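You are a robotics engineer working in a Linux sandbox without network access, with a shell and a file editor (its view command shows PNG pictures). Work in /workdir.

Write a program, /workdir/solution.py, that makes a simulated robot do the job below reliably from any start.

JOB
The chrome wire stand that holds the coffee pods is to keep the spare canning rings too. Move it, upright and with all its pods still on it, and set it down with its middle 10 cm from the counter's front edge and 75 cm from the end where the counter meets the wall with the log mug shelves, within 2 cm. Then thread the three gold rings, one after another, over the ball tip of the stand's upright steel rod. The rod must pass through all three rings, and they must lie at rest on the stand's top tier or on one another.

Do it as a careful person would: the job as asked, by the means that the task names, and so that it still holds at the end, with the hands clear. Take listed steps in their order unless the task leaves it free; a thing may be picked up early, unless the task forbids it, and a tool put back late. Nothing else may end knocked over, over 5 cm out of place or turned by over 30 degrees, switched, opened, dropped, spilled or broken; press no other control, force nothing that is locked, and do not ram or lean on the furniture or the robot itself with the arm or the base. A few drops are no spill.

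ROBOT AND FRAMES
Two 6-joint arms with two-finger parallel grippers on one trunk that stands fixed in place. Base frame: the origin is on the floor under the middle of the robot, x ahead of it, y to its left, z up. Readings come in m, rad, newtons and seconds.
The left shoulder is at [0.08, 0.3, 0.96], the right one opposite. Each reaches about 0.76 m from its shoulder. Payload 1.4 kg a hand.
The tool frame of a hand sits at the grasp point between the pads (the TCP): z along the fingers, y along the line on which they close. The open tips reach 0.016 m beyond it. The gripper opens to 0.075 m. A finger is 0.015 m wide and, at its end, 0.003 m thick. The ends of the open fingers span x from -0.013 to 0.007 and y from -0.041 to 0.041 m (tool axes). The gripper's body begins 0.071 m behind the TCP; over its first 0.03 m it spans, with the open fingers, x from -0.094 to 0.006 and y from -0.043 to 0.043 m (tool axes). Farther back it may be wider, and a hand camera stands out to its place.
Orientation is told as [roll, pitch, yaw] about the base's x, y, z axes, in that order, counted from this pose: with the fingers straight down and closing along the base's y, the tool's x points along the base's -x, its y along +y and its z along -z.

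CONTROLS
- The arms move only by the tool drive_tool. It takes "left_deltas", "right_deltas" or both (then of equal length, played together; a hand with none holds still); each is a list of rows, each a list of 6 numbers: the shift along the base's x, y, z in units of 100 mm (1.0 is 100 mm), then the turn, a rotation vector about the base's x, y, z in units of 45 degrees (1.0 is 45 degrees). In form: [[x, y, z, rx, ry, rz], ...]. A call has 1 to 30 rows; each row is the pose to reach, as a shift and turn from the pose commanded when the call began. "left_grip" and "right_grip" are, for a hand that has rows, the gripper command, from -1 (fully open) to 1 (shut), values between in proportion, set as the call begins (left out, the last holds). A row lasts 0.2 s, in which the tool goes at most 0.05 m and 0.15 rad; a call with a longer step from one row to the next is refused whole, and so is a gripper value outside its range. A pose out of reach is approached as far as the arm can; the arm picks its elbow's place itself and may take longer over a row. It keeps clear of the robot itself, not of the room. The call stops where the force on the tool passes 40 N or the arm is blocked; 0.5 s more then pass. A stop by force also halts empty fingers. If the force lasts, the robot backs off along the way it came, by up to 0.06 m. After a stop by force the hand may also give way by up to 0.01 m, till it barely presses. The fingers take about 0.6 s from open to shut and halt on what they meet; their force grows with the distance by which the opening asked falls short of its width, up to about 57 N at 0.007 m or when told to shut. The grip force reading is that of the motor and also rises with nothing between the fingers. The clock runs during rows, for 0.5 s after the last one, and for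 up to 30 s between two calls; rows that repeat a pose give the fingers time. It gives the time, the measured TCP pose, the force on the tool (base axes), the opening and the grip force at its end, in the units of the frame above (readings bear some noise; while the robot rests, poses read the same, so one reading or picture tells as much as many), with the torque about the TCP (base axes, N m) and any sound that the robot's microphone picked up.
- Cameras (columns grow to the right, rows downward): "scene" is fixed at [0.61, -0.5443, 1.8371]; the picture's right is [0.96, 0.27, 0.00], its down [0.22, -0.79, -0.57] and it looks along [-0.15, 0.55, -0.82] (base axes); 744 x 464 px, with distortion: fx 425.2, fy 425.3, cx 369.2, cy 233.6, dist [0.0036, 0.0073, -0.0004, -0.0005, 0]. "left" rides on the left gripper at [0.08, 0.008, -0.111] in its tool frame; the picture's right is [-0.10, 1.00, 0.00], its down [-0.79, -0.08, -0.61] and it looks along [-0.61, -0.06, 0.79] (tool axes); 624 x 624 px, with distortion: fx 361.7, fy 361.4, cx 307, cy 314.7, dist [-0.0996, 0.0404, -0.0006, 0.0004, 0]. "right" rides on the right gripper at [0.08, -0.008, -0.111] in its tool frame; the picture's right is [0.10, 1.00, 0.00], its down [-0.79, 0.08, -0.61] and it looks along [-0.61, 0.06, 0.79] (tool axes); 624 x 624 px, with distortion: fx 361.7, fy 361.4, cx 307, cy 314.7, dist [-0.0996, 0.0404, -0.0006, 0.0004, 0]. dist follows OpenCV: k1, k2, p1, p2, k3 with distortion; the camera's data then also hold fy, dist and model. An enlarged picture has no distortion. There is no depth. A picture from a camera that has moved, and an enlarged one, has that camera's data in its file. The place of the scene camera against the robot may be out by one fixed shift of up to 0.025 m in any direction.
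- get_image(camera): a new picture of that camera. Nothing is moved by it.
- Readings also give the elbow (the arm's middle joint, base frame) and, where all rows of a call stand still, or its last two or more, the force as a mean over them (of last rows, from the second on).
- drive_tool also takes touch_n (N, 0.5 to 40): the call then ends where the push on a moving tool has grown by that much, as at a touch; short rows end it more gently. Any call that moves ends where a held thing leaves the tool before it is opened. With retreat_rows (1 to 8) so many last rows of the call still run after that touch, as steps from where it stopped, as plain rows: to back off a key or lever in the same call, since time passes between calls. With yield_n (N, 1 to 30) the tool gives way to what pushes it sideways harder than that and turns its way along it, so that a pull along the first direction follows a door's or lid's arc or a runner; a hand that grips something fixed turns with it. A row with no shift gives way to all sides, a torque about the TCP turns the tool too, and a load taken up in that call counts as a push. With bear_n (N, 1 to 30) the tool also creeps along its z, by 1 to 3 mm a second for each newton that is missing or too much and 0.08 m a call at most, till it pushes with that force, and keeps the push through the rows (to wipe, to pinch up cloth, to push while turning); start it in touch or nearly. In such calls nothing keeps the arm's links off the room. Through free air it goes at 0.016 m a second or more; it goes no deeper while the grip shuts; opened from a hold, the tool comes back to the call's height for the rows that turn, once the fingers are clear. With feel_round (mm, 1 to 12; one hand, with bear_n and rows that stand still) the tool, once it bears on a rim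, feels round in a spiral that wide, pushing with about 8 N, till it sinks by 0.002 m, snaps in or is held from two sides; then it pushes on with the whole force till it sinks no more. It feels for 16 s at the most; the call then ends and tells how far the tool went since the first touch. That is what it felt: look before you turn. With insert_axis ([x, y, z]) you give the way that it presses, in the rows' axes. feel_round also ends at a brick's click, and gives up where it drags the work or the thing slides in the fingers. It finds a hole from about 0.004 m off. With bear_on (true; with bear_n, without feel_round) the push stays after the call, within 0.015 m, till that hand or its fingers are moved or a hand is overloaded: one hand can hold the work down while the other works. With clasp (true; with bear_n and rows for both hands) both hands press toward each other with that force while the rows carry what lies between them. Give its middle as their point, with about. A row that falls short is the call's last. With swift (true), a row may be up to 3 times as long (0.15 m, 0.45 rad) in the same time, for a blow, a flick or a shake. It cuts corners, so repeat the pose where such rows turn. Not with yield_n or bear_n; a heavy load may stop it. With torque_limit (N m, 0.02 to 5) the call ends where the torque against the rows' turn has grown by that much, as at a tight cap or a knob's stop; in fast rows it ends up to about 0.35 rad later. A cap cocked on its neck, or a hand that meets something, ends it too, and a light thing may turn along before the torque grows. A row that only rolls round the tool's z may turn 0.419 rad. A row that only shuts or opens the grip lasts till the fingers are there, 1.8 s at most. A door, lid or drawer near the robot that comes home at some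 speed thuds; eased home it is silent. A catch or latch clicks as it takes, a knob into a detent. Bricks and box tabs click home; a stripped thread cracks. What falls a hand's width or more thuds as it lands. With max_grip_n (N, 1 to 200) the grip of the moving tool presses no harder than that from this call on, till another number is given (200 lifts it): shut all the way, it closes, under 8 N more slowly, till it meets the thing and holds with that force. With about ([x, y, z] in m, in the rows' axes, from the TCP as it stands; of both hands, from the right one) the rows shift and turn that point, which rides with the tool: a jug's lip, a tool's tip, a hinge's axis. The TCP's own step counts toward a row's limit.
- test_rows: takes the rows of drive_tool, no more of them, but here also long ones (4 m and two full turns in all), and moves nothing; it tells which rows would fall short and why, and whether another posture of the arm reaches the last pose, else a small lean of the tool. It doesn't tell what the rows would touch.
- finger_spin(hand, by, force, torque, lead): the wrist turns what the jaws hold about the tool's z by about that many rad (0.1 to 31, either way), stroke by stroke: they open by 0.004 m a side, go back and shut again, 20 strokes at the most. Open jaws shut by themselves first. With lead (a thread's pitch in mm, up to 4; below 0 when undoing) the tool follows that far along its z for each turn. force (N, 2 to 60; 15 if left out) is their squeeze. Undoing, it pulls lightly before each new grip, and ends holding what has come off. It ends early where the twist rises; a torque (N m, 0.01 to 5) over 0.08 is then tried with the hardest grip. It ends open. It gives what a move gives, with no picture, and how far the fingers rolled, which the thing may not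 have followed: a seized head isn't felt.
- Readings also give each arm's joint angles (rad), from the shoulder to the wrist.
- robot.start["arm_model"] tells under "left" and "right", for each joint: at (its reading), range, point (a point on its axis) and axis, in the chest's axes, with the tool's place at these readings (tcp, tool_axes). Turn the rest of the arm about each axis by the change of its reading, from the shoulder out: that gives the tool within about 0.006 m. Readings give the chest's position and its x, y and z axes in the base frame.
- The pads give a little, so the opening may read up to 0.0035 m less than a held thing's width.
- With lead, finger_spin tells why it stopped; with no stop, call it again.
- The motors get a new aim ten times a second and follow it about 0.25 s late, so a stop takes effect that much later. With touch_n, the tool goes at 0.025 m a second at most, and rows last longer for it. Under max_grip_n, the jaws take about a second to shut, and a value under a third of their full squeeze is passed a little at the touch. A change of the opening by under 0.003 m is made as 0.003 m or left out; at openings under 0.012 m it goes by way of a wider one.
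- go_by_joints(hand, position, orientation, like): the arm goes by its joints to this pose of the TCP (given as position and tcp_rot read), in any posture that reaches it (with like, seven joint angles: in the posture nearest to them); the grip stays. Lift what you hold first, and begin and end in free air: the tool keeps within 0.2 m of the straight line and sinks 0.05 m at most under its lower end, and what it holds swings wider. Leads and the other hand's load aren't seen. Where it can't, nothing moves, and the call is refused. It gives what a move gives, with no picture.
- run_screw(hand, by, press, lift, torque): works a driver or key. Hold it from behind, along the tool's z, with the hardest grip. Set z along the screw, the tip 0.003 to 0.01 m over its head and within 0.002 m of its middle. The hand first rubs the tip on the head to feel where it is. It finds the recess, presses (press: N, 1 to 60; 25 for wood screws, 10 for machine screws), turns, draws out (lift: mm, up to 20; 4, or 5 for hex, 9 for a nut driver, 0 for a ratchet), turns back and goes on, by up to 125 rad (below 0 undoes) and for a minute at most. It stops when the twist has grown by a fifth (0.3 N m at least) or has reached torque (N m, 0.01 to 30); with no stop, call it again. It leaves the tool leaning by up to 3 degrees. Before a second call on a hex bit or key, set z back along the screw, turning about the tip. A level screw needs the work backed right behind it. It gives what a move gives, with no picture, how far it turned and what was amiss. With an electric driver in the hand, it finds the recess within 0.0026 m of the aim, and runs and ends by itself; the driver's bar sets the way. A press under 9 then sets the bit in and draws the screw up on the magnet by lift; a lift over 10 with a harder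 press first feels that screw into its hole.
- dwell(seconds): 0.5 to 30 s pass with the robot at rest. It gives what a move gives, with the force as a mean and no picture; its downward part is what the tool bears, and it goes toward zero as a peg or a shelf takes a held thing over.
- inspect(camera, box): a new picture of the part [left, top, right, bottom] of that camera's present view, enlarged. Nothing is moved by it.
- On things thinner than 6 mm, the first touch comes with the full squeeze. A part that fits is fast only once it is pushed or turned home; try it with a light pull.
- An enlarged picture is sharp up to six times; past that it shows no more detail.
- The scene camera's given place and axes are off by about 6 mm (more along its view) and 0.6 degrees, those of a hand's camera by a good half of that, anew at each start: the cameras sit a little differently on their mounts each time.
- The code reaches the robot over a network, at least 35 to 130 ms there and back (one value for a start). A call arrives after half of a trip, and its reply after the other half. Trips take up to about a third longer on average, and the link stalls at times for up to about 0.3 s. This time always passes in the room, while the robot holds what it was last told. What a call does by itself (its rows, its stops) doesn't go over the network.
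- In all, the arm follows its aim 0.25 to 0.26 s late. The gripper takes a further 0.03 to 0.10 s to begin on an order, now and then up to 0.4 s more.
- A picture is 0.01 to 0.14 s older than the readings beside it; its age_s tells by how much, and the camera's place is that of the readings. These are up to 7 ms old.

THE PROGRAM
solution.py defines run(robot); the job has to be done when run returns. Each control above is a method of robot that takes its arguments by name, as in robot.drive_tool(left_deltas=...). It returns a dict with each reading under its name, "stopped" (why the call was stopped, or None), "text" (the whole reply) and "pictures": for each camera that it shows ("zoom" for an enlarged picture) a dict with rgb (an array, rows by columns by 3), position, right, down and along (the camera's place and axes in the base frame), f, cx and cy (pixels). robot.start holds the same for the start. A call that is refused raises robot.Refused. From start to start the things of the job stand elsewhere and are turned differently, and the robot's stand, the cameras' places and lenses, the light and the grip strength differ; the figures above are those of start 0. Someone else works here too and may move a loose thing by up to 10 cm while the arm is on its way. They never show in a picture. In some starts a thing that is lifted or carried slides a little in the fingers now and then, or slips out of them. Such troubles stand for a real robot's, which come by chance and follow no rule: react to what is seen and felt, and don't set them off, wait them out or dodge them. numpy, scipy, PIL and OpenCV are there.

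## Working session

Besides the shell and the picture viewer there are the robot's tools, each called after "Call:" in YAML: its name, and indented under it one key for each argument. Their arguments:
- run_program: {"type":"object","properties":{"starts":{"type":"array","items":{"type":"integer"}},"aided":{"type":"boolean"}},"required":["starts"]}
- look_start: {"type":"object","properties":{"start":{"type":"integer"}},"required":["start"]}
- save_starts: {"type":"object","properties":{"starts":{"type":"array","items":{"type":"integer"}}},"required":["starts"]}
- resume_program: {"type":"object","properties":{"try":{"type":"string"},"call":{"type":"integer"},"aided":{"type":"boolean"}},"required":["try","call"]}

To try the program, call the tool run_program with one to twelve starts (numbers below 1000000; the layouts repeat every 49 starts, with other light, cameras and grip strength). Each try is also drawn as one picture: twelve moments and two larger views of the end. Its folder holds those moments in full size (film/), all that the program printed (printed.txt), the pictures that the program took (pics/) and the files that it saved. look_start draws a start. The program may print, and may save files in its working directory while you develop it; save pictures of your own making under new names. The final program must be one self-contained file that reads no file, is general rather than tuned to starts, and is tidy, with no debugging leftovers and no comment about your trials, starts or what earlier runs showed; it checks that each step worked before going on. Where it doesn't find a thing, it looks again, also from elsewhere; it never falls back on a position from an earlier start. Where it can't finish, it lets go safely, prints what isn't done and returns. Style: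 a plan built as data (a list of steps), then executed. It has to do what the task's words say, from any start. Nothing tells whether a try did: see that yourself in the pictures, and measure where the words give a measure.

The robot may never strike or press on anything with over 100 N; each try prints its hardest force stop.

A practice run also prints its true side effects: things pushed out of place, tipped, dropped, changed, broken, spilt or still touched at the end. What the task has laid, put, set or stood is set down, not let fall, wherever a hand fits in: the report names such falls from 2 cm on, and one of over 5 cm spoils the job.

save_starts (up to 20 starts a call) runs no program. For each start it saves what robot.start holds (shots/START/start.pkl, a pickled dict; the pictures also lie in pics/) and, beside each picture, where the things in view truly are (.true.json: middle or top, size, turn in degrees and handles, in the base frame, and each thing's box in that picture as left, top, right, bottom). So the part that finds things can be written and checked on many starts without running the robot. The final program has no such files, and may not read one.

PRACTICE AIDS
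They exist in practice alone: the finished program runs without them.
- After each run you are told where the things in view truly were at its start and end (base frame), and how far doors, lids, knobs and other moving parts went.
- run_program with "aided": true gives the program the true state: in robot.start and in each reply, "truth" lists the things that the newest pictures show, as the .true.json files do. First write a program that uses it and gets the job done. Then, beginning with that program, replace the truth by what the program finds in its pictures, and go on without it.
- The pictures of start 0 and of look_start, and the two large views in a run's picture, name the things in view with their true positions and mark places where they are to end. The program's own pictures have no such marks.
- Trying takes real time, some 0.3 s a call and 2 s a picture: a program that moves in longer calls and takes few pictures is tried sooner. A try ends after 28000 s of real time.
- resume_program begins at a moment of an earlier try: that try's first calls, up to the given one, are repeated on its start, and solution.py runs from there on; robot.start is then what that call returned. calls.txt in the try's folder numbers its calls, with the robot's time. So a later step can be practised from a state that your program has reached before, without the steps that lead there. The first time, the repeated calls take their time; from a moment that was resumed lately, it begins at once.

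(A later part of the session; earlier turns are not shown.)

```bash
cd /workdir; mkdir -p dev; cat > dev/tab.py <<'E'
import json,sys,glob
for s in sorted(int(p.split('/')[-1]) for p in glob.glob('shots/*')):
    T=json.load(open(f'shots/{s}/pics/000_scene.true.json'))['things']
    T2=json.load(open(f'shots/{s}/pics/000_left.true.json'))['things']
    c=json.load(open(f'shots/{s}/pics/000_scene.json'))
    g=lambda n,T=T:[o for o in T if o['name']==n]
    dr=(g('coffee cabinet left drawer')+g('coffee cabinet left drawer',T2))[0]['centre']
    off=(round(dr[0]-.667,3),round(dr[1]-.242,3),round(dr[2]-.742,3))
    st=g('pod stand')
    print(s,'off',off,'stand',[(o['centre'][:2],o['yaw']) for o in st],'rings',[o['centre'][:2] for o in g('canning ring')],'cr',[o['centre'][:2] for o in g('creamer canister')],'cam',[round(x,2) for x in c['position']],c['f'])
E
python3 dev/tab.py
python3 -c "
from PIL import Image
ims=[Image.open(f'shots/{s}/pics/000_scene.png') for s in range(20)]
print([i.size for i in ims])
for k in range(2):
    W=Image.new('RGB',(744*2,464*3))
    for j in range(6):
        W.paste(ims[k*6+j],((j%2)*744,(j//2)*464))
    W.save(f'dev/m{k}.png')
"
```

```text
0 off (0.0, 0.0, 0.0) stand [([0.65, 0.38], 0.0)] rings [[0.494, 0.154], [0.575, -0.071], [0.563, -0.345]] cr [[0.715, 0.03]] cam [0.61, -0.54, 1.84] 425.2
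1 off (0.0, 0.05, 0.0) stand [([0.653, 0.334], 94.0)] rings [[0.502, 0.201], [0.562, 0.034], [0.61, -0.302]] cr [[0.715, 0.08]] cam [1.04, -0.5, 1.57] 488.5
2 off (0.0, 0.0, 0.0) stand [([0.638, 0.305], 94.0)] rings [[0.531, 0.133], [0.601, 0.017], [0.587, -0.454]] cr [[0.715, 0.03]] cam [0.47, -0.8, 1.7] 409.9
3 off (0.05, 0.05, 0.0) stand [([0.69, 0.477], 83.0)] rings [[0.614, 0.258], [0.646, 0.029], [0.693, -0.302]] cr [] cam [0.41, -0.56, 1.8] 420.0
4 off (0.0, 0.0, 0.0) stand [([0.657, 0.41], 92.0)] rings [[0.555, 0.123], [0.547, -0.049], [0.628, -0.381]] cr [[0.715, 0.03]] cam [0.49, -0.58, 1.87] 389.4
5 off (0.0, 0.0, 0.0) stand [([0.598, 0.379], -84.0)] rings [[0.57, 0.077], [0.523, -0.052], [0.643, -0.426]] cr [[0.715, 0.03]] cam [0.91, -0.67, 2.19] 549.4
6 off (0.05, 0.05, 0.0) stand [([0.646, 0.345], -2.0)] rings [[0.591, 0.205], [0.57, 0.078], [0.686, -0.349]] cr [] cam [0.97, -0.61, 1.63] 475.2
7 off (0.0, 0.05, 0.0) stand [([0.65, 0.43], 0.0)] rings [[0.578, 0.125], [0.512, -0.014], [0.666, -0.306]] cr [[0.715, 0.08]] cam [0.34, -0.51, 1.83] 449.9
8 off (0.0, 0.0, 0.0) stand [([0.653, 0.326], 8.0)] rings [[0.488, 0.113], [0.566, -0.05], [0.568, -0.355]] cr [[0.715, 0.03]] cam [1.01, -0.32, 1.81] 563.1
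9 off (0.05, 0.0, 0.0) stand [([0.651, 0.379], -96.0)] rings [[0.544, 0.115], [0.623, -0.021], [0.551, -0.362]] cr [] cam [0.13, -0.65, 1.64] 459.7
10 off (0.0, 0.0, 0.0) stand [([0.547, 0.443], -93.0)] rings [[0.493, 0.16], [0.482, -0.051], [0.664, -0.344]] cr [[0.715, 0.03]] cam [0.17, -0.57, 1.79] 464.7
11 off (0.0, 0.0, 0.0) stand [([0.64, 0.357], -4.0)] rings [[0.49, 0.115], [0.524, -0.026], [0.528, -0.416]] cr [[0.715, 0.03]] cam [0.56, -0.79, 2.15] 553.3
12 off (0.0, 0.0, 0.0) stand [([0.615, 0.417], 176.0)] rings [[0.525, 0.128], [0.493, 0.01], [0.531, -0.438]] cr [[0.715, 0.03]] cam [0.86, -0.72, 1.66] 476.4
13 off (0.0, 0.0, 0.0) stand [([0.65, 0.38], 0.0)] rings [[0.5, 0.111], [0.528, -0.069], [0.628, -0.342]] cr [[0.715, 0.03]] cam [0.34, -0.48, 1.89] 425.1
14 off (0.0, 0.0, 0.0) stand [([0.656, 0.294], -95.0)] rings [[0.501, 0.196], [0.57, 0.07], [0.578, -0.361]] cr [[0.715, 0.03]] cam [0.04, -0.54, 1.71] 493.3
15 off (0.0, 0.0, 0.0) stand [([0.711, 0.415], 92.0)] rings [[0.508, 0.084], [0.53, -0.035], [0.532, -0.438]] cr [[0.715, 0.03]] cam [0.14, -0.7, 1.72] 422.7
16 off (0.05, 0.05, 0.0) stand [([0.645, 0.46], -8.0)] rings [[0.613, 0.258], [0.59, 0.056], [0.6, -0.329]] cr [] cam [0.22, -0.36, 1.91] 410.8
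17 off (0.0, 0.05, 0.0) stand [([0.631, 0.417], 91.0)] rings [[0.589, 0.165], [0.518, -0.001], [0.537, -0.401]] cr [[0.715, 0.08]] cam [0.28, -0.7, 1.73] 404.5
18 off (0.0, 0.05, 0.0) stand [([0.581, 0.379], -91.0)] rings [[0.511, 0.118], [0.534, -0.004], [0.544, -0.327]] cr [] cam [0.53, -0.8, 2.07] 572.0
[(744, 464), (744, 464), (744, 464), (744, 464), (744, 464), (744, 464), (744, 464), (744, 464), (744, 464), (744, 464), (744, 464), (744, 464), (744, 464), (744, 464), (744, 464), (744, 464), (744, 464), (744, 464), (744, 464), (744, 464)]Traceback (most recent call last):
  File "/workdir/dev/tab.py", line 7, in <module>
    dr=(g('coffee cabinet left drawer')+g('coffee cabinet left drawer',T2))[0]['centre']
       ~~~~~~~~~~~~~~~~~~~~~~~~~~~~~~~~~~~~~~~~~~~~~~~~~~~~~~~~~~~~~~~~~~~~^^^
IndexError: list index out of range
```

View /workdir/dev/m0.png

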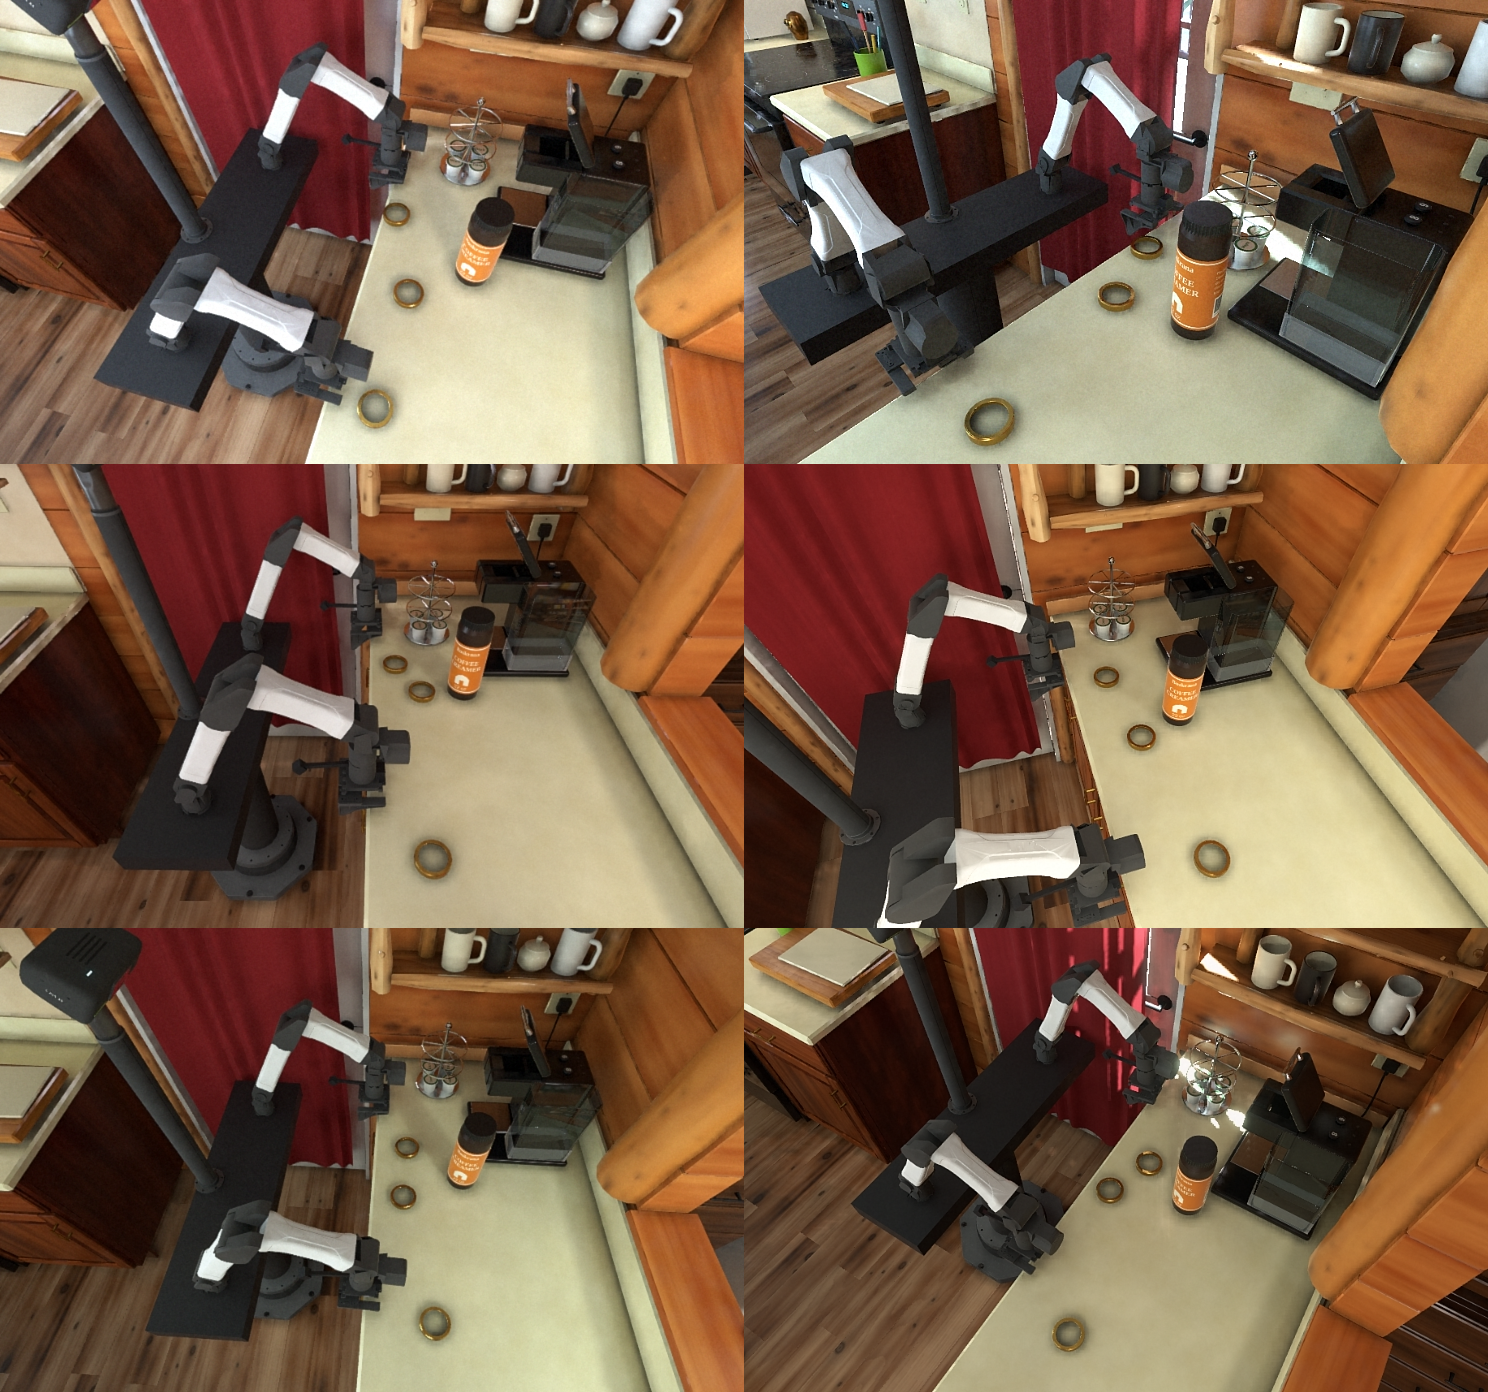

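Call:
save_starts:
  starts: [20,21,22,23,24,25,26,27,28,29,30,31,32,33,34,35]

```text
shots/20: start.pkl, pics/000_scene.true.json, pics/000_right.true.json, pics/000_left.true.json
shots/21: start.pkl, pics/000_scene.true.json, pics/000_right.true.json, pics/000_left.true.json
shots/22: start.pkl, pics/000_scene.true.json, pics/000_right.true.json, pics/000_left.true.json
shots/23: start.pkl, pics/000_scene.true.json, pics/000_right.true.json, pics/000_left.true.json
shots/24: start.pkl, pics/000_scene.true.json, pics/000_right.true.json, pics/000_left.true.json
shots/25: start.pkl, pics/000_scene.true.json, pics/000_right.true.json, pics/000_left.true.json
shots/26: start.pkl, pics/000_scene.true.json, pics/000_right.true.json, pics/000_left.true.json
shots/27: start.pkl, pics/000_scene.true.json, pics/000_right.true.json, pics/000_left.true.json
shots/28: start.pkl, pics/000_scene.true.json, pics/000_right.true.json, pics/000_left.true.json
shots/29: start.pkl, pics/000_scene.true.json, pics/000_right.true.json, pics/000_left.true.json
shots/30: start.pkl, pics/000_scene.true.json, pics/000_right.true.json, pics/000_left.true.json
shots/31: start.pkl, pics/000_scene.true.json, pics/000_right.true.json, pics/000_left.true.json
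shots/32: start.pkl, pics/000_scene.true.json, pics/000_right.true.json, pics/000_left.true.json
shots/33: start.pkl, pics/000_scene.true.json, pics/000_right.true.json, pics/000_left.true.json
shots/34: start.pkl, pics/000_scene.true.json, pics/000_right.true.json, pics/000_left.true.json
shots/35: start.pkl, pics/000_scene.true.json, pics/000_right.true.json, pics/000_left.true.json
```

```bash
cd /workdir; cat > dev/tab.py <<'E'
import json,sys,glob,pickle
for s in sorted(int(p.split('/')[-1]) for p in glob.glob('shots/*')):
    if s<int(sys.argv[1]): continue
    T=json.load(open(f'shots/{s}/pics/000_scene.true.json'))['things']
    T2=json.load(open(f'shots/{s}/pics/000_left.true.json'))['things']
    c=json.load(open(f'shots/{s}/pics/000_scene.json'))
    d=pickle.load(open(f'shots/{s}/start.pkl','rb'))
    g=lambda n,T=T:[o for o in T if o['name']==n]
    dr=(g('coffee cabinet left drawer')+g('coffee cabinet left drawer',T2))
    lv=g('back door lever')
    off=None
    if dr: dr=dr[0]['centre']; off=(round(dr[0]-.667,3),round(dr[1]-.242,3),round(dr[2]-.742,3))
    elif lv: dr=lv[0]['centre']; off=(round(dr[0]-.298,3),round(dr[1]-.631,3),round(dr[2]-.98,3))
    st=g('pod stand')
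    print(s,off,[(o['centre'],o['yaw']) for o in st],[o['centre'][:2] for o in g('canning ring')],'cam',[round(x,2) for x in c['position']],[round(x,2) for x in d['left_position']])
E
python3 dev/tab.py 19
cat > solution.py <<'E'
import numpy as np
def run(robot):
    r=robot.inspect(camera="scene",box=[420,85,530,195]); print(r['text']); print({k:(v if k!='rgb' else v.shape) for k,v in r['pictures']['zoom'].items()})
    r=robot.inspect(camera="scene",box=[335,370,415,450]); print({k:(v if k!='rgb' else v.shape) for k,v in r['pictures']['zoom'].items()})
    rows=[[0,0,0.3*(i+1),0,0,0] for i in range(8)]
    r=robot.drive_tool(left_deltas=rows,right_deltas=rows); print(r['text']); print(r.keys(), r['pictures'].keys())
    r=robot.test_rows(left_deltas=[[0,0,0,0,-2,0],[2,0,0,0,-2,0],[1.4,-5,0,0,-2,0],[5,0,0,0,0,0]]); print(r)
    r=robot.inspect(camera="scene",box=[340,60,540,220]); print({k:(v if k!='rgb' else v.shape) for k,v in r['pictures']['zoom'].items()})
    rows=[[0,0,0.05*(i+1),0,-(i+1)/6,0] for i in range(12)]
    r=robot.drive_tool(left_deltas=rows,right_deltas=rows); print(r['text'])
    r=robot.get_image(camera="left"); print(r['text'])
    r=robot.get_image(camera="right")
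    r=robot.get_image(camera="scene")
E
```

```text
19 (0.0, 0.1, 0.0) [([0.631, 0.427, 1.035], -92.0)] [[0.511, 0.227], [0.573, 0.11], [0.538, -0.275]] cam [0.91, -0.34, 1.86] [0.25, 0.49, 0.89]
20 (0.0, 0.05, 0.0) [([0.606, 0.442, 1.035], -177.0)] [[0.589, 0.251], [0.554, 0.034], [0.536, -0.313]] cam [0.69, -0.65, 1.66] [0.4, 0.3, 0.89]
21 (0.0, 0.05, 0.0) [([0.568, 0.415, 1.035], 174.0)] [[0.543, 0.163], [0.535, 0.034], [0.562, -0.373]] cam [0.14, -0.58, 1.76] [0.4, 0.3, 0.89]
22 (0.05, 0.05, 0.0) [([0.682, 0.411, 1.035], -2.0)] [[0.582, 0.122], [0.613, 0.011], [0.536, -0.417]] cam [-0.01, -0.53, 1.72] [0.4, 0.3, 0.89]
23 (0.0, 0.0, 0.0) [([0.657, 0.326, 1.035], 2.0)] [[0.53, 0.089], [0.512, -0.074], [0.567, -0.48]] cam [0.06, -0.59, 1.78] [0.4, 0.3, 0.89]
24 (0.0, 0.0, 0.0) [([0.557, 0.285, 1.035], 87.0)] [[0.513, 0.074], [0.503, -0.034], [0.633, -0.352]] cam [0.08, -0.7, 2.1] [0.3, 0.3, 0.89]
25 (0.0, 0.0, 0.0) [([0.584, 0.267, 1.035], -172.0)] [[0.495, 0.077], [0.546, -0.028], [0.548, -0.429]] cam [0.76, -0.67, 1.73] [0.31, 0.3, 0.88]
26 (0.0, 0.1, 0.0) [([0.605, 0.45, 1.035], -4.0)] [[0.587, 0.209], [0.493, 0.094], [0.563, -0.289]] cam [0.39, -0.57, 1.8] [0.25, 0.49, 0.88]
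27 (0.05, 0.0, 0.0) [([0.641, 0.4, 1.035], -1.0)] [[0.578, 0.189], [0.598, -0.008], [0.629, -0.334]] cam [0.16, -0.54, 1.74] [0.4, 0.3, 0.89]
28 (0.0, 0.0, 0.0) [([0.582, 0.379, 1.035], 88.0)] [[0.507, 0.132], [0.564, -0.023], [0.602, -0.352]] cam [-0.05, -0.75, 2.0] [0.31, 0.3, 0.88]
29 (0.0, 0.0, 0.0) [([0.626, 0.36, 1.035], 83.0)] [[0.539, 0.109], [0.578, -0.029], [0.612, -0.408]] cam [0.98, -0.63, 1.65] [0.4, 0.3, 0.89]
30 (0.0, 0.0, 0.0) [([0.659, 0.398, 1.035], -178.0)] [[0.582, 0.186], [0.607, 0.006], [0.652, -0.376]] cam [0.12, -0.56, 1.76] [0.39, 0.3, 0.89]
31 (0.0, 0.0, 0.0) [([0.65, 0.38, 1.035], 0.0)] [[0.545, 0.076], [0.581, -0.048], [0.496, -0.334]] cam [0.07, -1.2, 2.16] [0.4, 0.3, 0.89]
32 (0.0, 0.0, 0.0) [([0.604, 0.342, 1.035], -85.0)] [[0.542, 0.117], [0.501, -0.064], [0.661, -0.358]] cam [0.19, -0.63, 1.71] [0.31, 0.3, 0.89]
33 (0.05, 0.0, 0.0) [([0.656, 0.319, 1.035], -180.0)] [[0.594, 0.1], [0.601, -0.018], [0.699, -0.402]] cam [0.07, -0.62, 1.65] [0.4, 0.3, 0.89]
34 (0.0, 0.0, 0.0) [([0.635, 0.339, 1.035], 89.0)] [[0.585, 0.113], [0.492, -0.024], [0.6, -0.482]] cam [0.52, -0.65, 1.89] [0.4, 0.3, 0.89]
35 (0.05, 0.0, 0.0) [([0.663, 0.378, 1.035], 96.0)] [[0.62, 0.092], [0.595, -0.021], [0.567, -0.453]] cam [0.23, -0.63, 1.82] [0.4, 0.3, 0.88]
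```

Call:
run_program:
  starts: [0]
  aided: true

```text
start 0: the program ran to its end; ended at 5 s after 9 calls; force stops 0; side effects: none; picture: runs/003_start0/film.png
truly, at the start (base frame, m): pod stand middle [0.65, 0.38, 1.035], turned 0.0 degrees; canning ring middle [0.494, 0.154, 0.917], turned 71.0 degrees; canning ring middle [0.575, -0.071, 0.917], turned 80.0 degrees; canning ring middle [0.563, -0.345, 0.917], turned -78.0 degrees; coffee pod middle [0.619, 0.348, 0.94], turned 0.0 degrees; coffee pod middle [0.618, 0.411, 0.94], turned 0.0 degrees; coffee pod middle [0.682, 0.349, 0.94], turned 0.0 degrees; coffee cabinet right drawer middle [0.667, -0.274, 0.742], slid to 0.0 (shut 0.0, open 0.384); coffee pod middle [0.681, 0.412, 0.94], turned 0.0 degrees; coffee cabinet left drawer middle [0.667, 0.242, 0.742], slid to 0.0 (shut 0.0, open 0.384); back door lever middle [0.298, 0.631, 0.98], turned to -0.0 degrees (shut 0.0, open 45.0); creamer canister middle [0.715, 0.03, 1.035], turned -25.0 degrees
truly, at the end (base frame, m): pod stand middle [0.65, 0.38, 1.035], turned 0.0 degrees; canning ring middle [0.494, 0.154, 0.917], turned 71.0 degrees; canning ring middle [0.575, -0.071, 0.917], turned 80.0 degrees; canning ring middle [0.563, -0.345, 0.917], turned -78.0 degrees; coffee pod middle [0.619, 0.348, 0.94], turned 0.0 degrees; coffee pod middle [0.618, 0.411, 0.94], turned 0.0 degrees; coffee pod middle [0.682, 0.349, 0.94], turned 0.0 degrees; coffee pod middle [0.681, 0.412, 0.94], turned 0.0 degrees; back door lever middle [0.298, 0.631, 0.98], turned to -0.0 degrees (shut 0.0, open 45.0); pendant light switch middle [0.627, 0.533, 1.24], turned to 25.0 degrees (shut -25.0, open 25.0); ceiling light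 switch middle [0.673, 0.533, 1.23], turned to -25.0 degrees (shut -25.0, open 25.0); mug middle [0.668, 0.469, 1.345], turned -20.0 degrees; creamer canister middle [0.715, 0.03, 1.035], turned -25.0 degrees; red door curtain middle [0.005, 0.472, 1.195], turned to 0.0 degrees (shut 0.0, open 80.0)
truly, parts that move: coffee cabinet right drawer slides from 0 (shut) to 384 (open) mm: 0 at the start, 0 to 0 on the way, 0 at the end; coffee cabinet left drawer slides from 0 (shut) to 384 (open) mm: 0 at the start, 0 to 0 on the way, 0 at the end; back door lever turns from 0 (shut) to 45 (open) degrees: -0 at the start, -0 to -0 on the way, -0 at the end; red door curtain turns from 0 (shut) to 80 (open) degrees: 0 at the start, 0 to 0 on the way, 0 at the end; pendant light switch turns from -25 (shut) to 25 (open) degrees: 25 at the start, 25 to 25 on the way, 25 at the end; ceiling light switch turns from -25 (shut) to 25 (open) degrees: -25 at the start, -25 to -25 on the way, -25 at the end
w': -78.0, 'tilt': 0, 'foot_top_z': [0.91, 0.925]}, {'name': 'coffee pod', 'centre': [0.619, 0.348, 0.94], 'size': [0.051, 0.051, 0.044], 'yaw': 0.0, 'tilt': 0, 'foot_top_z': [0.918, 0.962]}, {'name': 'coffee pod', 'centre': [0.618, 0.411, 0.94], 'size': [0.051, 0.051, 0.044], 'yaw': 0.0, 'tilt': 0, 'foot_top_z': [0.918, 0.962]}, {'name': 'coffee pod', 'centre': [0.682, 0.349, 0.94], 'size': [0.051, 0.051, 0.044], 'yaw': 0.0, 'tilt': 0, 'foot_top_z': [0.918, 0.962]}, {'name': 'coffee pod', 'centre': [0.681, 0.412, 0.94], 'size': [0.051, 0.051, 0.044], 'yaw': 0.0, 'tilt': 0, 'foot_top_z': [0.918, 0.962]}, {'name': 'back door lever', 'centre': [0.298, 0.631, 0.98], 'handles': [[0.259, 0.568, 0.98], [0.259, 0.694, 0.98]], 'moves': 'turns', 'axis': [0.0, -1.0, 0.0], 'pivot': [0.324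, 0.61, 0.98], 'now': -0.0, 'shut_open': [0.0, 45.0]}, {'name': 'coffee cabinet right drawer', 'centre': [0.667, -0.274, 0.742], 'handles': [[0.445, -0.274, 0.767]], 'moves': 'slides', 'axis': [-1.0, 0.0, 0.0], 'now': 0.0, 'shut_open': [0.0, 0.384]}, {'name': 'coffee cabinet left drawer', 'centre': [0.667, 0.242, 0.742], 'handles': [[0.445, 0.242, 0.767]], 'moves': 'slides', 'axis': [-1.0, 0.0, 0.0], 'now': 0.0, 'shut_open': [0.0, 0.384]}, {'name': 'creamer canister', 'centre': [0.715, 0.03, 1.035], 'size': [0.086, 0.086, 0.25], 'yaw': -25.0, 'tilt': 0, 'foot_top_z': [0.91, 1.16]}], 'pictures': {}}
{'position': array([ 0.61  , -0.5443,  1.8371]), 'right': array([0.964, 0.266, 0.   ]), 'down': array([ 0.2194, -0.7949, -0.5657]), 'along': array([-0.1505,  0.5454, -0.8246]), 'f': 1229.0, 'cx': 167.2, 'cy': 500.8, 'age_s': 0.074, 'rgb': (462, 744, 3)}
time_s: 4.9
left_position: [0.3976, 0.3022, 1.0696]
left_tcp_rot: [1.224, -1.564, -1.214]
left_contact_force: [1.7, -2.3, 2.3]
left_torque: [0.04, 0.12, 0.03]
left_finger_gap: 0.0749
left_grasp_force: 0.0
left_joint angles: [-0.005, -0.702, 0.0, 2.702, -0.428, 1.574, -0.005]
left_elbow: [-0.09, 0.2991, 1.162]
right_position: [0.3983, -0.2981, 1.0719]
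right_tcp_rot: [-1.983, -1.56, 1.99]
right_contact_force: [-0.5, 1.1, -0.1]
right_torque: [0.01, 0.11, -0.06]
right_finger_gap: 0.0749
right_grasp_force: 0.1
right_joint angles: [0.009, -0.7, 0.0, 2.698, -0.433, 1.574, -0.01]
right_elbow: [-0.0901, -0.301, 1.1618]
left joints allow a turn about the tool's z of: [1.92, -1.92]
right joints allow a turn about the tool's z of: [1.92, -1.92]
chest position: [-0.0001, 0.0, 0.9602]
chest axes: [[1.0, 0.0, 0.0], [0.0, 1.0, 0.0], [0.0, 0.0, 1.0]]
taken
```

```bash
cd /workdir; ls runs/003_start0 runs/003_start0/pics; cut -c1-700 runs/003_start0/printed.txt | grep -v -e chest -e right_ | head -90; cat runs/003_start0/calls.txt | cut -c1-200
```

```text
runs/003_start0:
calls.txt
film
film.png
pics
printed.txt
solution.py

runs/003_start0/pics:
000_left.json
000_left.png
000_right.json
000_right.png
000_scene.json
000_scene.png
001_zoom.json
001_zoom.png
002_zoom.json
002_zoom.png
005_zoom.json
005_zoom.png
007_left.json
007_left.png
008_right.json
008_right.png
010_scene.json
010_scene.png
4.20 times; it has an f, cx and cy of its own
{'position': array([ 0.61  , -0.5443,  1.8371]), 'right': array([0.964, 0.266, 0.   ]), 'down': array([ 0.2194, -0.7949, -0.5657]), 'along': array([-0.1505,  0.5454, -0.8246]), 'f': 1786.9, 'cx': -72.5, 'cy': 623.6, 'age_s': 0.107, 'rgb': (462, 744, 3)}
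{'position': array([ 0.61  , -0.5443,  1.8371]), 'right': array([0.964, 0.266, 0.   ]), 'down': array([ 0.2194, -0.7949, -0.5657]), 'along': array([-0.1505,  0.5454, -0.8246]), 'f': 2458.1, 'cx': 338.1, 'cy': -788.2, 'age_s': 0.064, 'rgb': (462, 744, 3)}
time_s: 1.8
left_position: [0.397, 0.3026, 1.0096]
left_tcp_rot: [0.007, -0.005, -0.004]
left_contact_force: [-2.4, -1.1, -1.1]
left_torque: [0.01, -0.06, -0.04]
left_finger_gap: 0.0749
left_grasp_force: 0.1
left_joint angles: [-0.003, 0.442, 0.0, 1.162, 1.532, 1.578, -0.007]
left_elbow: [0.193, 0.3001, 1.1989]
left hand out of reach, approached as far as the arm can: row 5 (row 5: joint 4 at its end (1 is at the shoulder); short by 0.026 m and 0.0 rad)
right hand out of reach, approached as far as the arm can: row 5 (row 5: joint 4 at its end (1 is at the shoulder); short by 0.022 m and 0.0 rad)
left joints allow a turn about the tool's z of: [2.094, -2.094]
right joints allow a turn about the tool's z of: [2.094, -2.094]
{'stopped': None, 'text': 'left hand would fall short: row 4 (row 4: the arm is stretched; short by 0.462 m and 1.169 rad; no clear posture reaches the last pose from here)', 'left hand would fall short': 'row 4 (row 4: the arm is stretched; short by 0.462 m and 1.169 rad; no clear posture reaches the last pose from here)', 'truth': [{'name': 'pod stand', 'centre': [0.65, 0.38, 1.035], 'size': [0.15, 0.15, 0.251], 'yaw': 0.0, 'tilt': 0, 'foot_top_z': [0.91, 1.161]}, {'name': 'canning ring', 'centre': [0.494, 0.154, 0.917], 'size': [0.074, 0.074, 0.015], 'yaw': 71.0, 'tilt': 0, 'foot_top_z': [0.91, 0.925]}, {'name': 'canning ring', 'centre': [0.575, -0.071, 0.917], 'size': [0.074, 0.074, 0.01
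{'position': array([ 0.61  , -0.5443,  1.8371]), 'right': array([0.964, 0.266, 0.   ]), 'down': array([ 0.2194, -0.7949, -0.5657]), 'along': array([-0.1505,  0.5454, -0.8246]), 'f': 1229.0, 'cx': 167.2, 'cy': 500.8, 'age_s': 0.074, 'rgb': (462, 744, 3)}
time_s: 4.9
left_position: [0.3976, 0.3022, 1.0696]
left_tcp_rot: [1.224, -1.564, -1.214]
left_contact_force: [1.7, -2.3, 2.3]
left_torque: [0.04, 0.12, 0.03]
left_finger_gap: 0.0749
left_grasp_force: 0.0
left_joint angles: [-0.005, -0.702, 0.0, 2.702, -0.428, 1.574, -0.005]
left_elbow: [-0.09, 0.2991, 1.162]
left joints allow a turn about the tool's z of: [1.92, -1.92]
right joints allow a turn about the tool's z of: [1.92, -1.92]
taken
1 0.1 s inspect
2 0.2 s inspect
3 1.8 s drive_tool
4 1.8 s test_rows
5 1.9 s inspect
6 4.9 s drive_tool
7 5.0 s get_image
8 5.0 s get_image
9 5.2 s get_image
```

View /workdir/runs/003_start0/film.png

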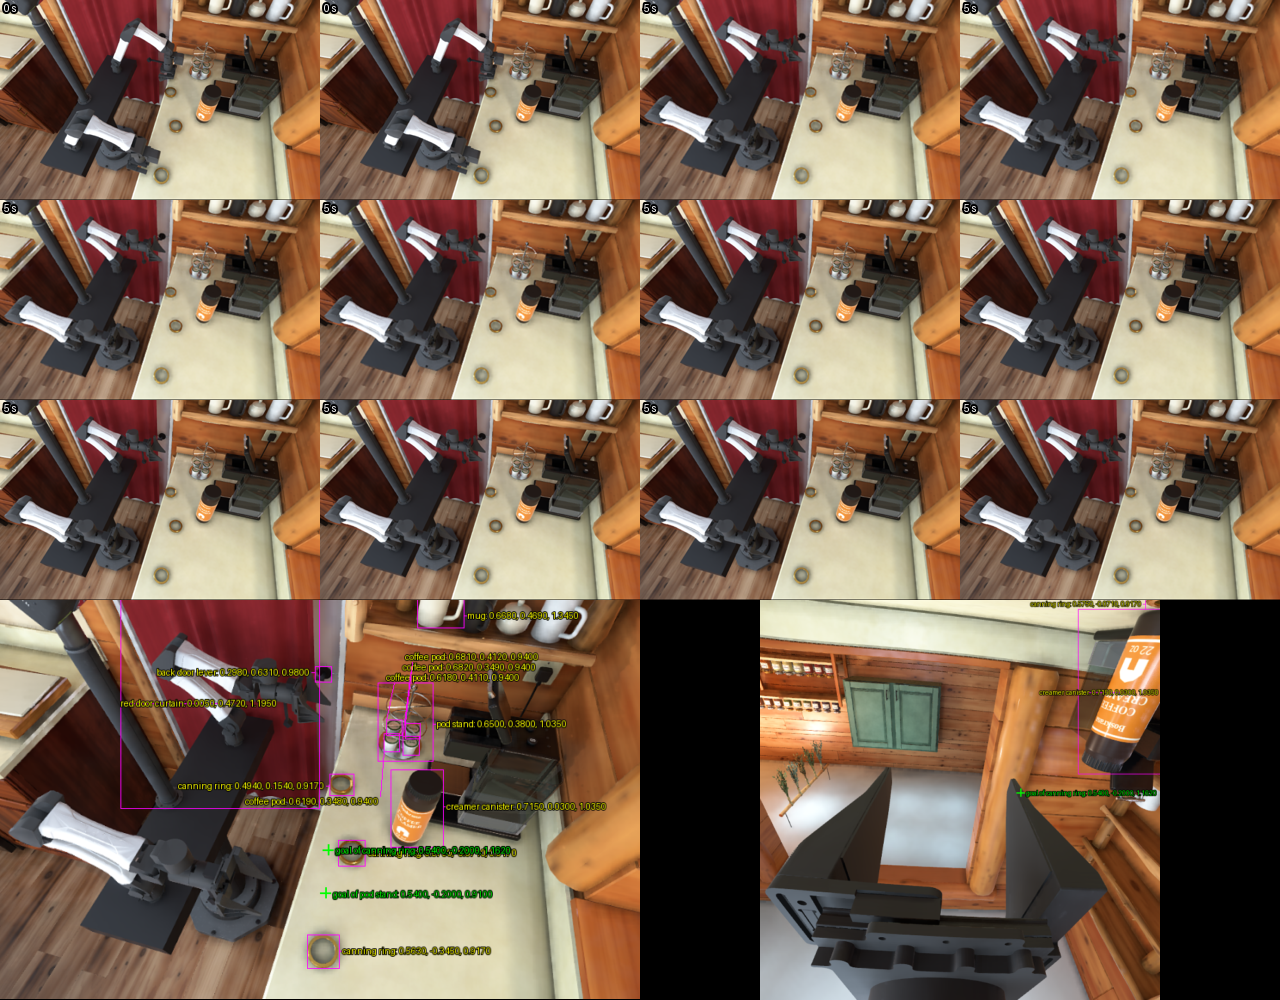

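View /workdir/runs/003_start0/pics/001_zoom.png

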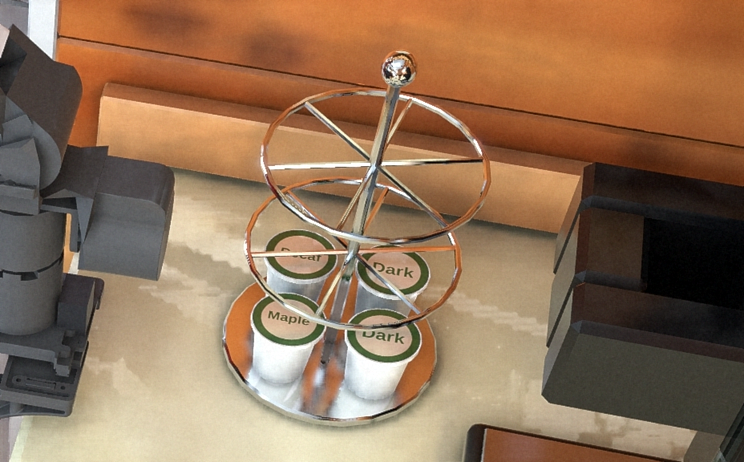

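View /workdir/runs/003_start0/pics/002_zoom.png

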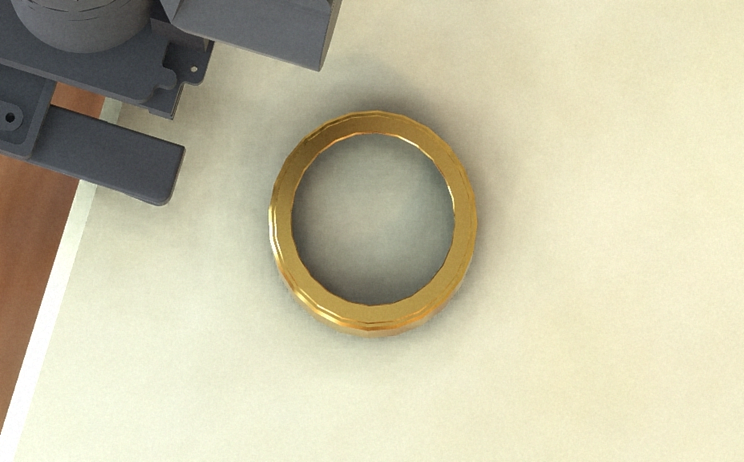

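View /workdir/runs/003_start0/pics/005_zoom.png

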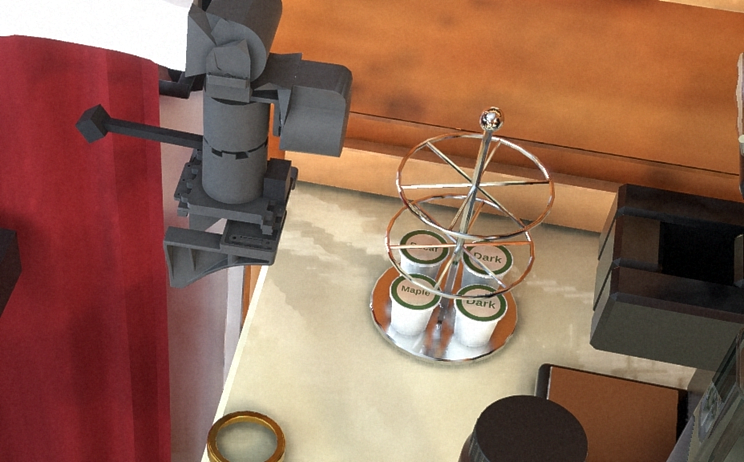

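View /workdir/runs/003_start0/pics/007_left.png

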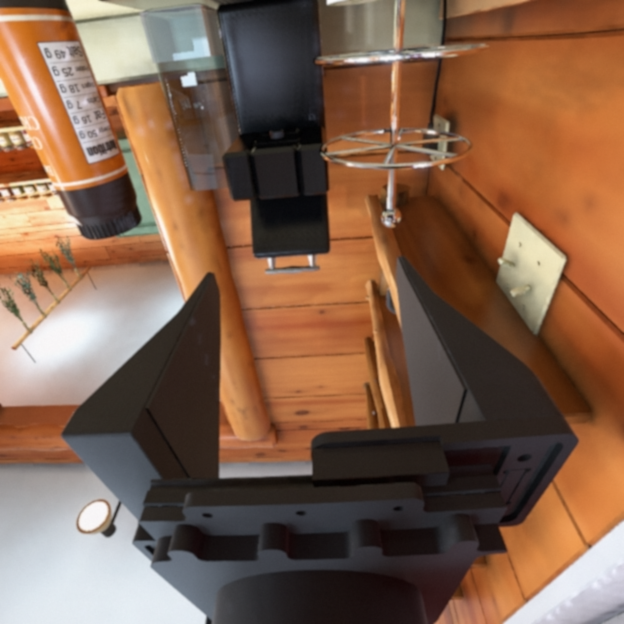

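```bash
cd /workdir; cat > dev/common.py <<'E'
import json,pickle,glob,os
import numpy as np, cv2
from scipy.spatial.transform import Rotation as Rot
from scipy.optimize import least_squares
def loadpic(path):
    d=json.load(open(path[:-4]+'.json'))
    d['rgb']=cv2.imread(path)[:,:,::-1].copy()
    for k in('position','right','down','along'): d[k]=np.array(d[k],float)
    return d
def camR(p):
    R=np.array([p['right'],p['down'],p['along']]).T
    u,_,v=np.linalg.svd(R); return u@v
def proj(p,X,R=None,t=None):
    R=camR(p) if R is None else R; t=p['position'] if t is None else t
    c=(np.asarray(X,float)-t)@R
    x=c[...,0]/c[...,2]; y=c[...,1]/c[...,2]
    if 'dist' in p:
        k1,k2,p1,p2,k3=p['dist']; r=x*x+y*y; g=1+k1*r+k2*r*r+k3*r**3
        x,y=x*g+2*p1*x*y+p2*(r+2*x*x), y*g+p1*(r+2*y*y)+2*p2*x*y
    return np.stack([p['f']*x+p['cx'],p.get('fy',p['f'])*y+p['cy']],-1)
class Arm:
    def __init__(s,m,chest=(0,0,0.96)):
        s.at=np.array(m['at']); s.rng=np.array(m['range']); s.pt=np.array(m['point'])+chest; s.ax=np.array(m['axis']); s.tcp=np.array(m['tcp'])+chest; s.R=np.array(m['tool_axes']).T
        s.idx=[0,1,3,4,5,6]
    def fk(s,q,all=False):
        R=np.eye(3); t=np.zeros(3); P=[]
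        for i in s.idx:
            Ri=Rot.from_rotvec(s.ax[i]/np.linalg.norm(s.ax[i])*(q[i]-s.at[i])).as_matrix()
            P.append(R@s.pt[i]+t)
            t=t+R@(s.pt[i]-Ri@s.pt[i]); R=R@Ri
        if all: return np.array(P+[R@s.tcp+t])
        return R@s.tcp+t,R@s.R
    def ik(s,p,R,q0=None):
        q=np.array(s.at if q0 is None else q0,float)
        def f(x):
            q[s.idx]=x; a,B=s.fk(q); return np.r_[a-p,0.2*Rot.from_matrix(B@R.T).as_rotvec()]
        lo,hi=s.rng[s.idx].T.copy(); lo[2]=0.26
        r=least_squares(f,np.clip(q[s.idx],lo+1e-3,hi-1e-3),bounds=(lo,hi)); q[s.idx]=r.x
        return q.copy(),np.linalg.norm(r.fun)
R0=np.diag([-1.,1,-1])
def toolR(tilt,yaw,roll=0): return Rot.from_euler('xyz',[roll,-tilt,yaw],degrees=True).as_matrix()@R0
E
cat > dev/reach.py <<'E'
from common import *
d=pickle.load(open('../shots/0/start.pkl','rb'))
L=Arm(d['arm_model']['left']); Rr=Arm(d['arm_model']['right'])
print(L.fk([-0.005, -0.702, 0.0, 2.702, -0.428, 1.574, -0.005]))
print('tilt range by radial distance from the base axis / height')
for z in (0.92,1.0,1.09,1.12,1.16,1.19,1.22):
    row=[]
    for r in (0.35,0.4,0.45,0.5,0.55,0.6,0.65,0.69,0.73):
        ok=[t for t in range(0,121,5) if L.ik(np.array([0.06+r,0.3,z]),toolR(t,0))[1]<1e-3]
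        row.append(f'{r}:{min(ok)}-{max(ok)}' if ok else f'{r}:--')
    print(z,*row)
E
cd dev; python3 reach.py
cat > camerr.py <<'E'
from common import *
for s in range(36):
    p=loadpic(f'../shots/{s}/pics/000_scene.png'); T=json.load(open(f'../shots/{s}/pics/000_scene.true.json'))['things']
    out=[]
    for o in T:
        if o['name']=='canning ring' and 'box' in o:
            b=np.array(o['box']); c=(b[:2]+b[2:])/2
            r=least_squares(lambda x:proj(p,[x[0],x[1],0.9175])-c,o['centre'][:2])
            out.append(np.round((r.x-o['centre'][:2])*1000).astype(int).tolist())
    print(s,out)
E
python3 camerr.py
```

```text
(array([0.39746815, 0.30244646, 1.06982735]), array([[-0.00119327, -0.00825708,  0.99999714],
       [ 0.00506394,  0.9999865 ,  0.0082724 ],
       [-0.99999583,  0.00509474, -0.00117613]]))
tilt range by radial distance from the base axis / height
0.92 0.35:0-85 0.4:0-85 0.45:5-90 0.5:15-95 0.55:25-95 0.6:35-100 0.65:45-110 0.69:55-120 0.73:70-120
1.0 0.35:0-100 0.4:5-100 0.45:15-100 0.5:25-100 0.55:35-105 0.6:45-110 0.65:55-115 0.69:65-120 0.73:75-120
1.09 0.35:20-115 0.4:25-110 0.45:30-110 0.5:35-115 0.55:45-115 0.6:55-120 0.65:65-120 0.69:75-120 0.73:85-120
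1.12 0.35:25-120 0.4:30-115 0.45:35-115 0.5:40-120 0.55:50-120 0.6:60-120 0.65:70-120 0.69:80-120 0.73:90-120
1.16 0.35:35-120 0.4:35-120 0.45:40-120 0.5:50-120 0.55:60-120 0.6:65-120 0.65:75-120 0.69:85-120 0.73:95-120
1.19 0.35:40-120 0.4:40-120 0.45:50-120 0.5:55-120 0.55:65-120 0.6:70-120 0.65:80-120 0.69:90-120 0.73:105-120
1.22 0.35:45-120 0.4:50-120 0.45:55-120 0.5:60-120 0.55:70-120 0.6:75-120 0.65:85-120 0.69:95-120 0.73:115-120
0 [[4, -10], [4, -9], [7, -6]]
1 [[-7, -8], [-8, -4], [-6, -3]]
2 [[-11, -7], [-11, -6], [-7, -2]]
3 [[10, -5], [7, -6], [2, -7]]
4 [[1, -6], [1, 0], [1, 5]]
5 [[-5, 11], [-6, 10], [-8, 11]]
6 [[0, -14], [0, -15], [-2, -13]]
7 [[1, -17], [0, -16], [1, -15]]
8 [[5, -11], [3, -7], [3, -1]]
9 [[-21, -23], [-22, -18], [-15, -6]]
10 [[10, -1], [8, 1], [5, 5]]
11 [[-1, -26], [-2, -23], [-5, -15]]
12 [[0, -21], [0, -18], [0, -8]]
13 [[3, 5], [2, 6], [4, 12]]
14 [[13, -16], [10, -14], [6, -7]]
15 [[-15, -22], [-13, -19], [-9, -5]]
16 [[-6, -29], [-7, -24], [-4, -17]]
17 [[4, -10], [5, -4], [2, 2]]
18 [[8, -4], [7, -4], [5, 1]]
19 [[17, -15], [16, -14], [16, -9]]
20 [[-2, -8], [0, -5], [0, -2]]
21 [[-8, 2], [-6, -1], [-4, 3]]
22 [[4, -12], [3, -11], [-2, -8]]
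23 [[-14, 1], [-12, 3], [-14, 10]]
24 [[-19, -28], [-16, -26], [-12, -17]]
25 [[2, -8], [2, -5], [4, 3]]
26 [[-10, -13], [-9, -10], [-12, -5]]
27 [[-4, 5], [-3, 4], [-1, 2]]
28 [[2, 3], [2, 4], [3, 5]]
29 [[12, -16], [11, -11], [12, -1]]
30 [[-14, -10], [-10, -8], [-9, -4]]
31 [[-10, -41], [-10, -39], [-4, -31]]
32 [[5, -23], [3, -21], [-3, -20]]
33 [[-37, -41], [-36, -33], [-39, -14]]
34 [[8, -23], [10, -23], [10, -16]]
35 [[5, 3], [6, 4], [6, 1]]
```

```bash
cd /workdir; cat > dev/lib0.py <<'E'
import numpy as np, pickle
from scipy.spatial.transform import Rotation as Rot
R0=np.diag([-1.,1,-1])
def toolR(tilt,yaw,roll=0): return Rot.from_euler('xyz',[roll,-tilt,yaw],degrees=True).as_matrix()@R0
BASE={'left':np.array([0.06,0.3]),'right':np.array([0.06,-0.3])}
class X:
    def __init__(s,robot): s.r=robot; s.last=dict(robot.start); s.log=[]; s.truth=robot.start.get('truth'); s.scene=None
    def upd(s,r):
        s.last.update(r); return r
    def pose(s,h): return np.array(s.last[h+'_position']), Rot.from_euler('xyz',s.last[h+'_tcp_rot']).as_matrix()@R0
    def move(s,h,p,R=None,step=0.03,rs=0.12,hold=0,say=True,**kw):
        p0,Ra=s.pose(h); R=Ra if R is None else R
        d=np.array(p)-p0; w=Rot.from_matrix(R@Ra.T).as_rotvec()
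        n=min(30-hold,max(1,int(np.ceil(max(np.linalg.norm(d)/step,np.linalg.norm(w)/rs)))))
        rows=[list(map(float,np.r_[d*10*k,w*k/(np.pi/4)])) for k in [(i+1)/n for i in range(n)]+[1]*hold]
        if 'grip' in kw: kw[h+'_grip']=kw.pop('grip')
        r=s.upd(s.r.drive_tool(**{h+'_deltas':rows},**kw))
        p1,R1=s.pose(h)
        extra=[l for l in r['text'].split('\n') if not l.startswith(('left_','right_','chest','time','left joints','right joints'))]
        if say: print(h,'t',r['time_s'],'to',np.round(p,3),'err mm',np.round((p1-p)*1000,1),'deg',np.round(np.degrees(Rot.from_matrix(R1@R.T).as_rotvec()),1),'F',r[h+'_contact_force'],'gap',r[h+'_finger_gap'],r[h+'_grasp_force'],r['stopped'],extra)
        return r
    def pic(s,cam,box=None,tag=''):
        r=s.r.get_image(camera=cam) if box is None else s.r.inspect(camera=cam,box=[int(b) for b in box])
        p=r['pictures'][cam if box is None else 'zoom']
        if cam=='scene' and box is None: s.scene=p
        s.truth=r.get('truth')
        s.log.append(dict(cam=cam,box=box,tag=tag,pic=p,truth=s.truth,state={k:v for k,v in s.last.items() if k not in('pictures','truth','arm_model')}))
        print('PIC',len(s.log)-1,cam,tag,[(o['name'][:9],o['centre'],o['tilt'],o['yaw']) for o in s.truth or [] if o['name'] in('pod stand','canning ring')] if cam=='scene' else '')
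        return p
    def zoom(s,P,half,tag=''):
        p=s.scene or s.r.start['pictures']['scene']; c=(np.array(P)-p['position'])@np.array([p['right'],p['down'],p['along']]).T
        u=p['f']*c[0]/c[2]+p['cx']; v=p['f']*c[1]/c[2]+p['cy']; h=p['f']*half/c[2]
        return s.pic('scene',[max(0,u-h),max(0,v-h),min(744,u+h),min(464,v+h)],tag)
    def things(s,n): return [o for o in s.truth if o['name']==n]
    def save(s): pickle.dump(s.log,open('log.pkl','wb'))
def az(h,p): d=np.array(p[:2])-BASE[h]; return np.degrees(np.arctan2(d[1],d[0]))
def dirv(a): return np.array([np.cos(np.radians(a)),np.sin(np.radians(a)),0])
E
cat dev/lib0.py > solution.py; cat >> solution.py <<'E'
def run(robot):
    x=X(robot)
    try: go(x)
    finally: x.save()
def go(x):
    S=np.array(x.things('pod stand')[0]['centre']); rings=[np.array(o['centre']) for o in x.things('canning ring')]
    lv=x.things('back door lever')[0]['centre']; G=np.array([0.54+lv[0]-.298,-0.2+lv[1]-.631,0])
    for h in('left','right'):
        p,R=x.pose(h); x.move(h,[min(p[0],0.38),p[1],0.99])
    x.move('right',[0.33,-0.45,1.08],toolR(40,-20))
    a=az('left',S); u=dirv(a); g=np.array([S[0],S[1],1.122])
    x.move('left',g-0.22*u+[0,0,-0.02],toolR(35,a)); x.pic('left',tag='look35')
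    x.move('left',g-0.2*u,toolR(60,a)); x.pic('left',tag='look60')
    T=85
    x.move('left',g-0.15*u,toolR(T,a)); x.pic('left',tag='look85')
    x.move('left',g-0.06*u,toolR(T,a)); x.pic('left',tag='pre')
    x.zoom(S,0.15,'pre')
    x.move('left',g,toolR(T,a),step=0.012); x.pic('left',tag='at')
    x.zoom(S,0.15,'at')
    x.move('left',x.pose('left')[0],grip=1,hold=4); x.pic('left',tag='shut')
    x.zoom(S,0.15,'shut')
    x.move('left',g+[0,0,0.045],toolR(T,a),step=0.008); x.move('left',g+[0,0,0.045],toolR(T,a)); x.pic('left',tag='lift')
    x.zoom(S,0.18,'lift')
    m=np.array([G[0],G[1]+0.42,g[2]+0.045]); x.move('left',m,toolR(T,az('left',m)),step=0.015); x.zoom(m-[0,0,.1],0.18,'mid')
    m=np.array([G[0],G[1],g[2]+0.045]); a=az('left',m); x.move('left',m,toolR(T,a),step=0.015); x.zoom(m-[0,0,.1],0.18,'goal'); x.pic('left',tag='goal')
    for k in range(6):
        x.move('left',m-[0,0,0.02+0.006*k],toolR(T,a),step=0.005,hold=2); x.zoom(m-[0,0,.1],0.18,'down')
    x.move('left',x.pose('left')[0],grip=-1,hold=4); x.pic('left',tag='open')
    x.move('left',x.pose('left')[0]-0.12*dirv(a),step=0.015); x.pic('left',tag='back')
    x.move('left',[0.38,0.25,1.1],toolR(45,-10)); x.zoom(m-[0,0,.1],0.18,'placed')
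    x.pic('scene',tag='placed')
    P=rings[2]; a=az('right',P); T=40; R=toolR(T,a); side=R[:,1]
    g=np.array([P[0],P[1],0.93])-0.033*side-dirv(a)*0.008
    x.move('right',g-dirv(a)*0.08+[0,0,0.1],R); x.pic('right',tag='ringfar')
    x.move('right',g-dirv(a)*0.0+[0,0,0.045],R); x.pic('right',tag='ringpre');x.zoom(P,0.1,'ringpre')
    x.move('right',g,R,step=0.008); x.pic('right',tag='ringat');x.zoom(P,0.1,'ringat')
    x.move('right',x.pose('right')[0],grip=1,hold=4); x.pic('right',tag='ringshut');x.zoom(P,0.1,'ringshut')
    x.move('right',g+[0,0,0.05],R,step=0.012); x.pic('right',tag='ringlift');x.zoom(P,0.1,'ringlift')
E
```

```text
(no output)
```

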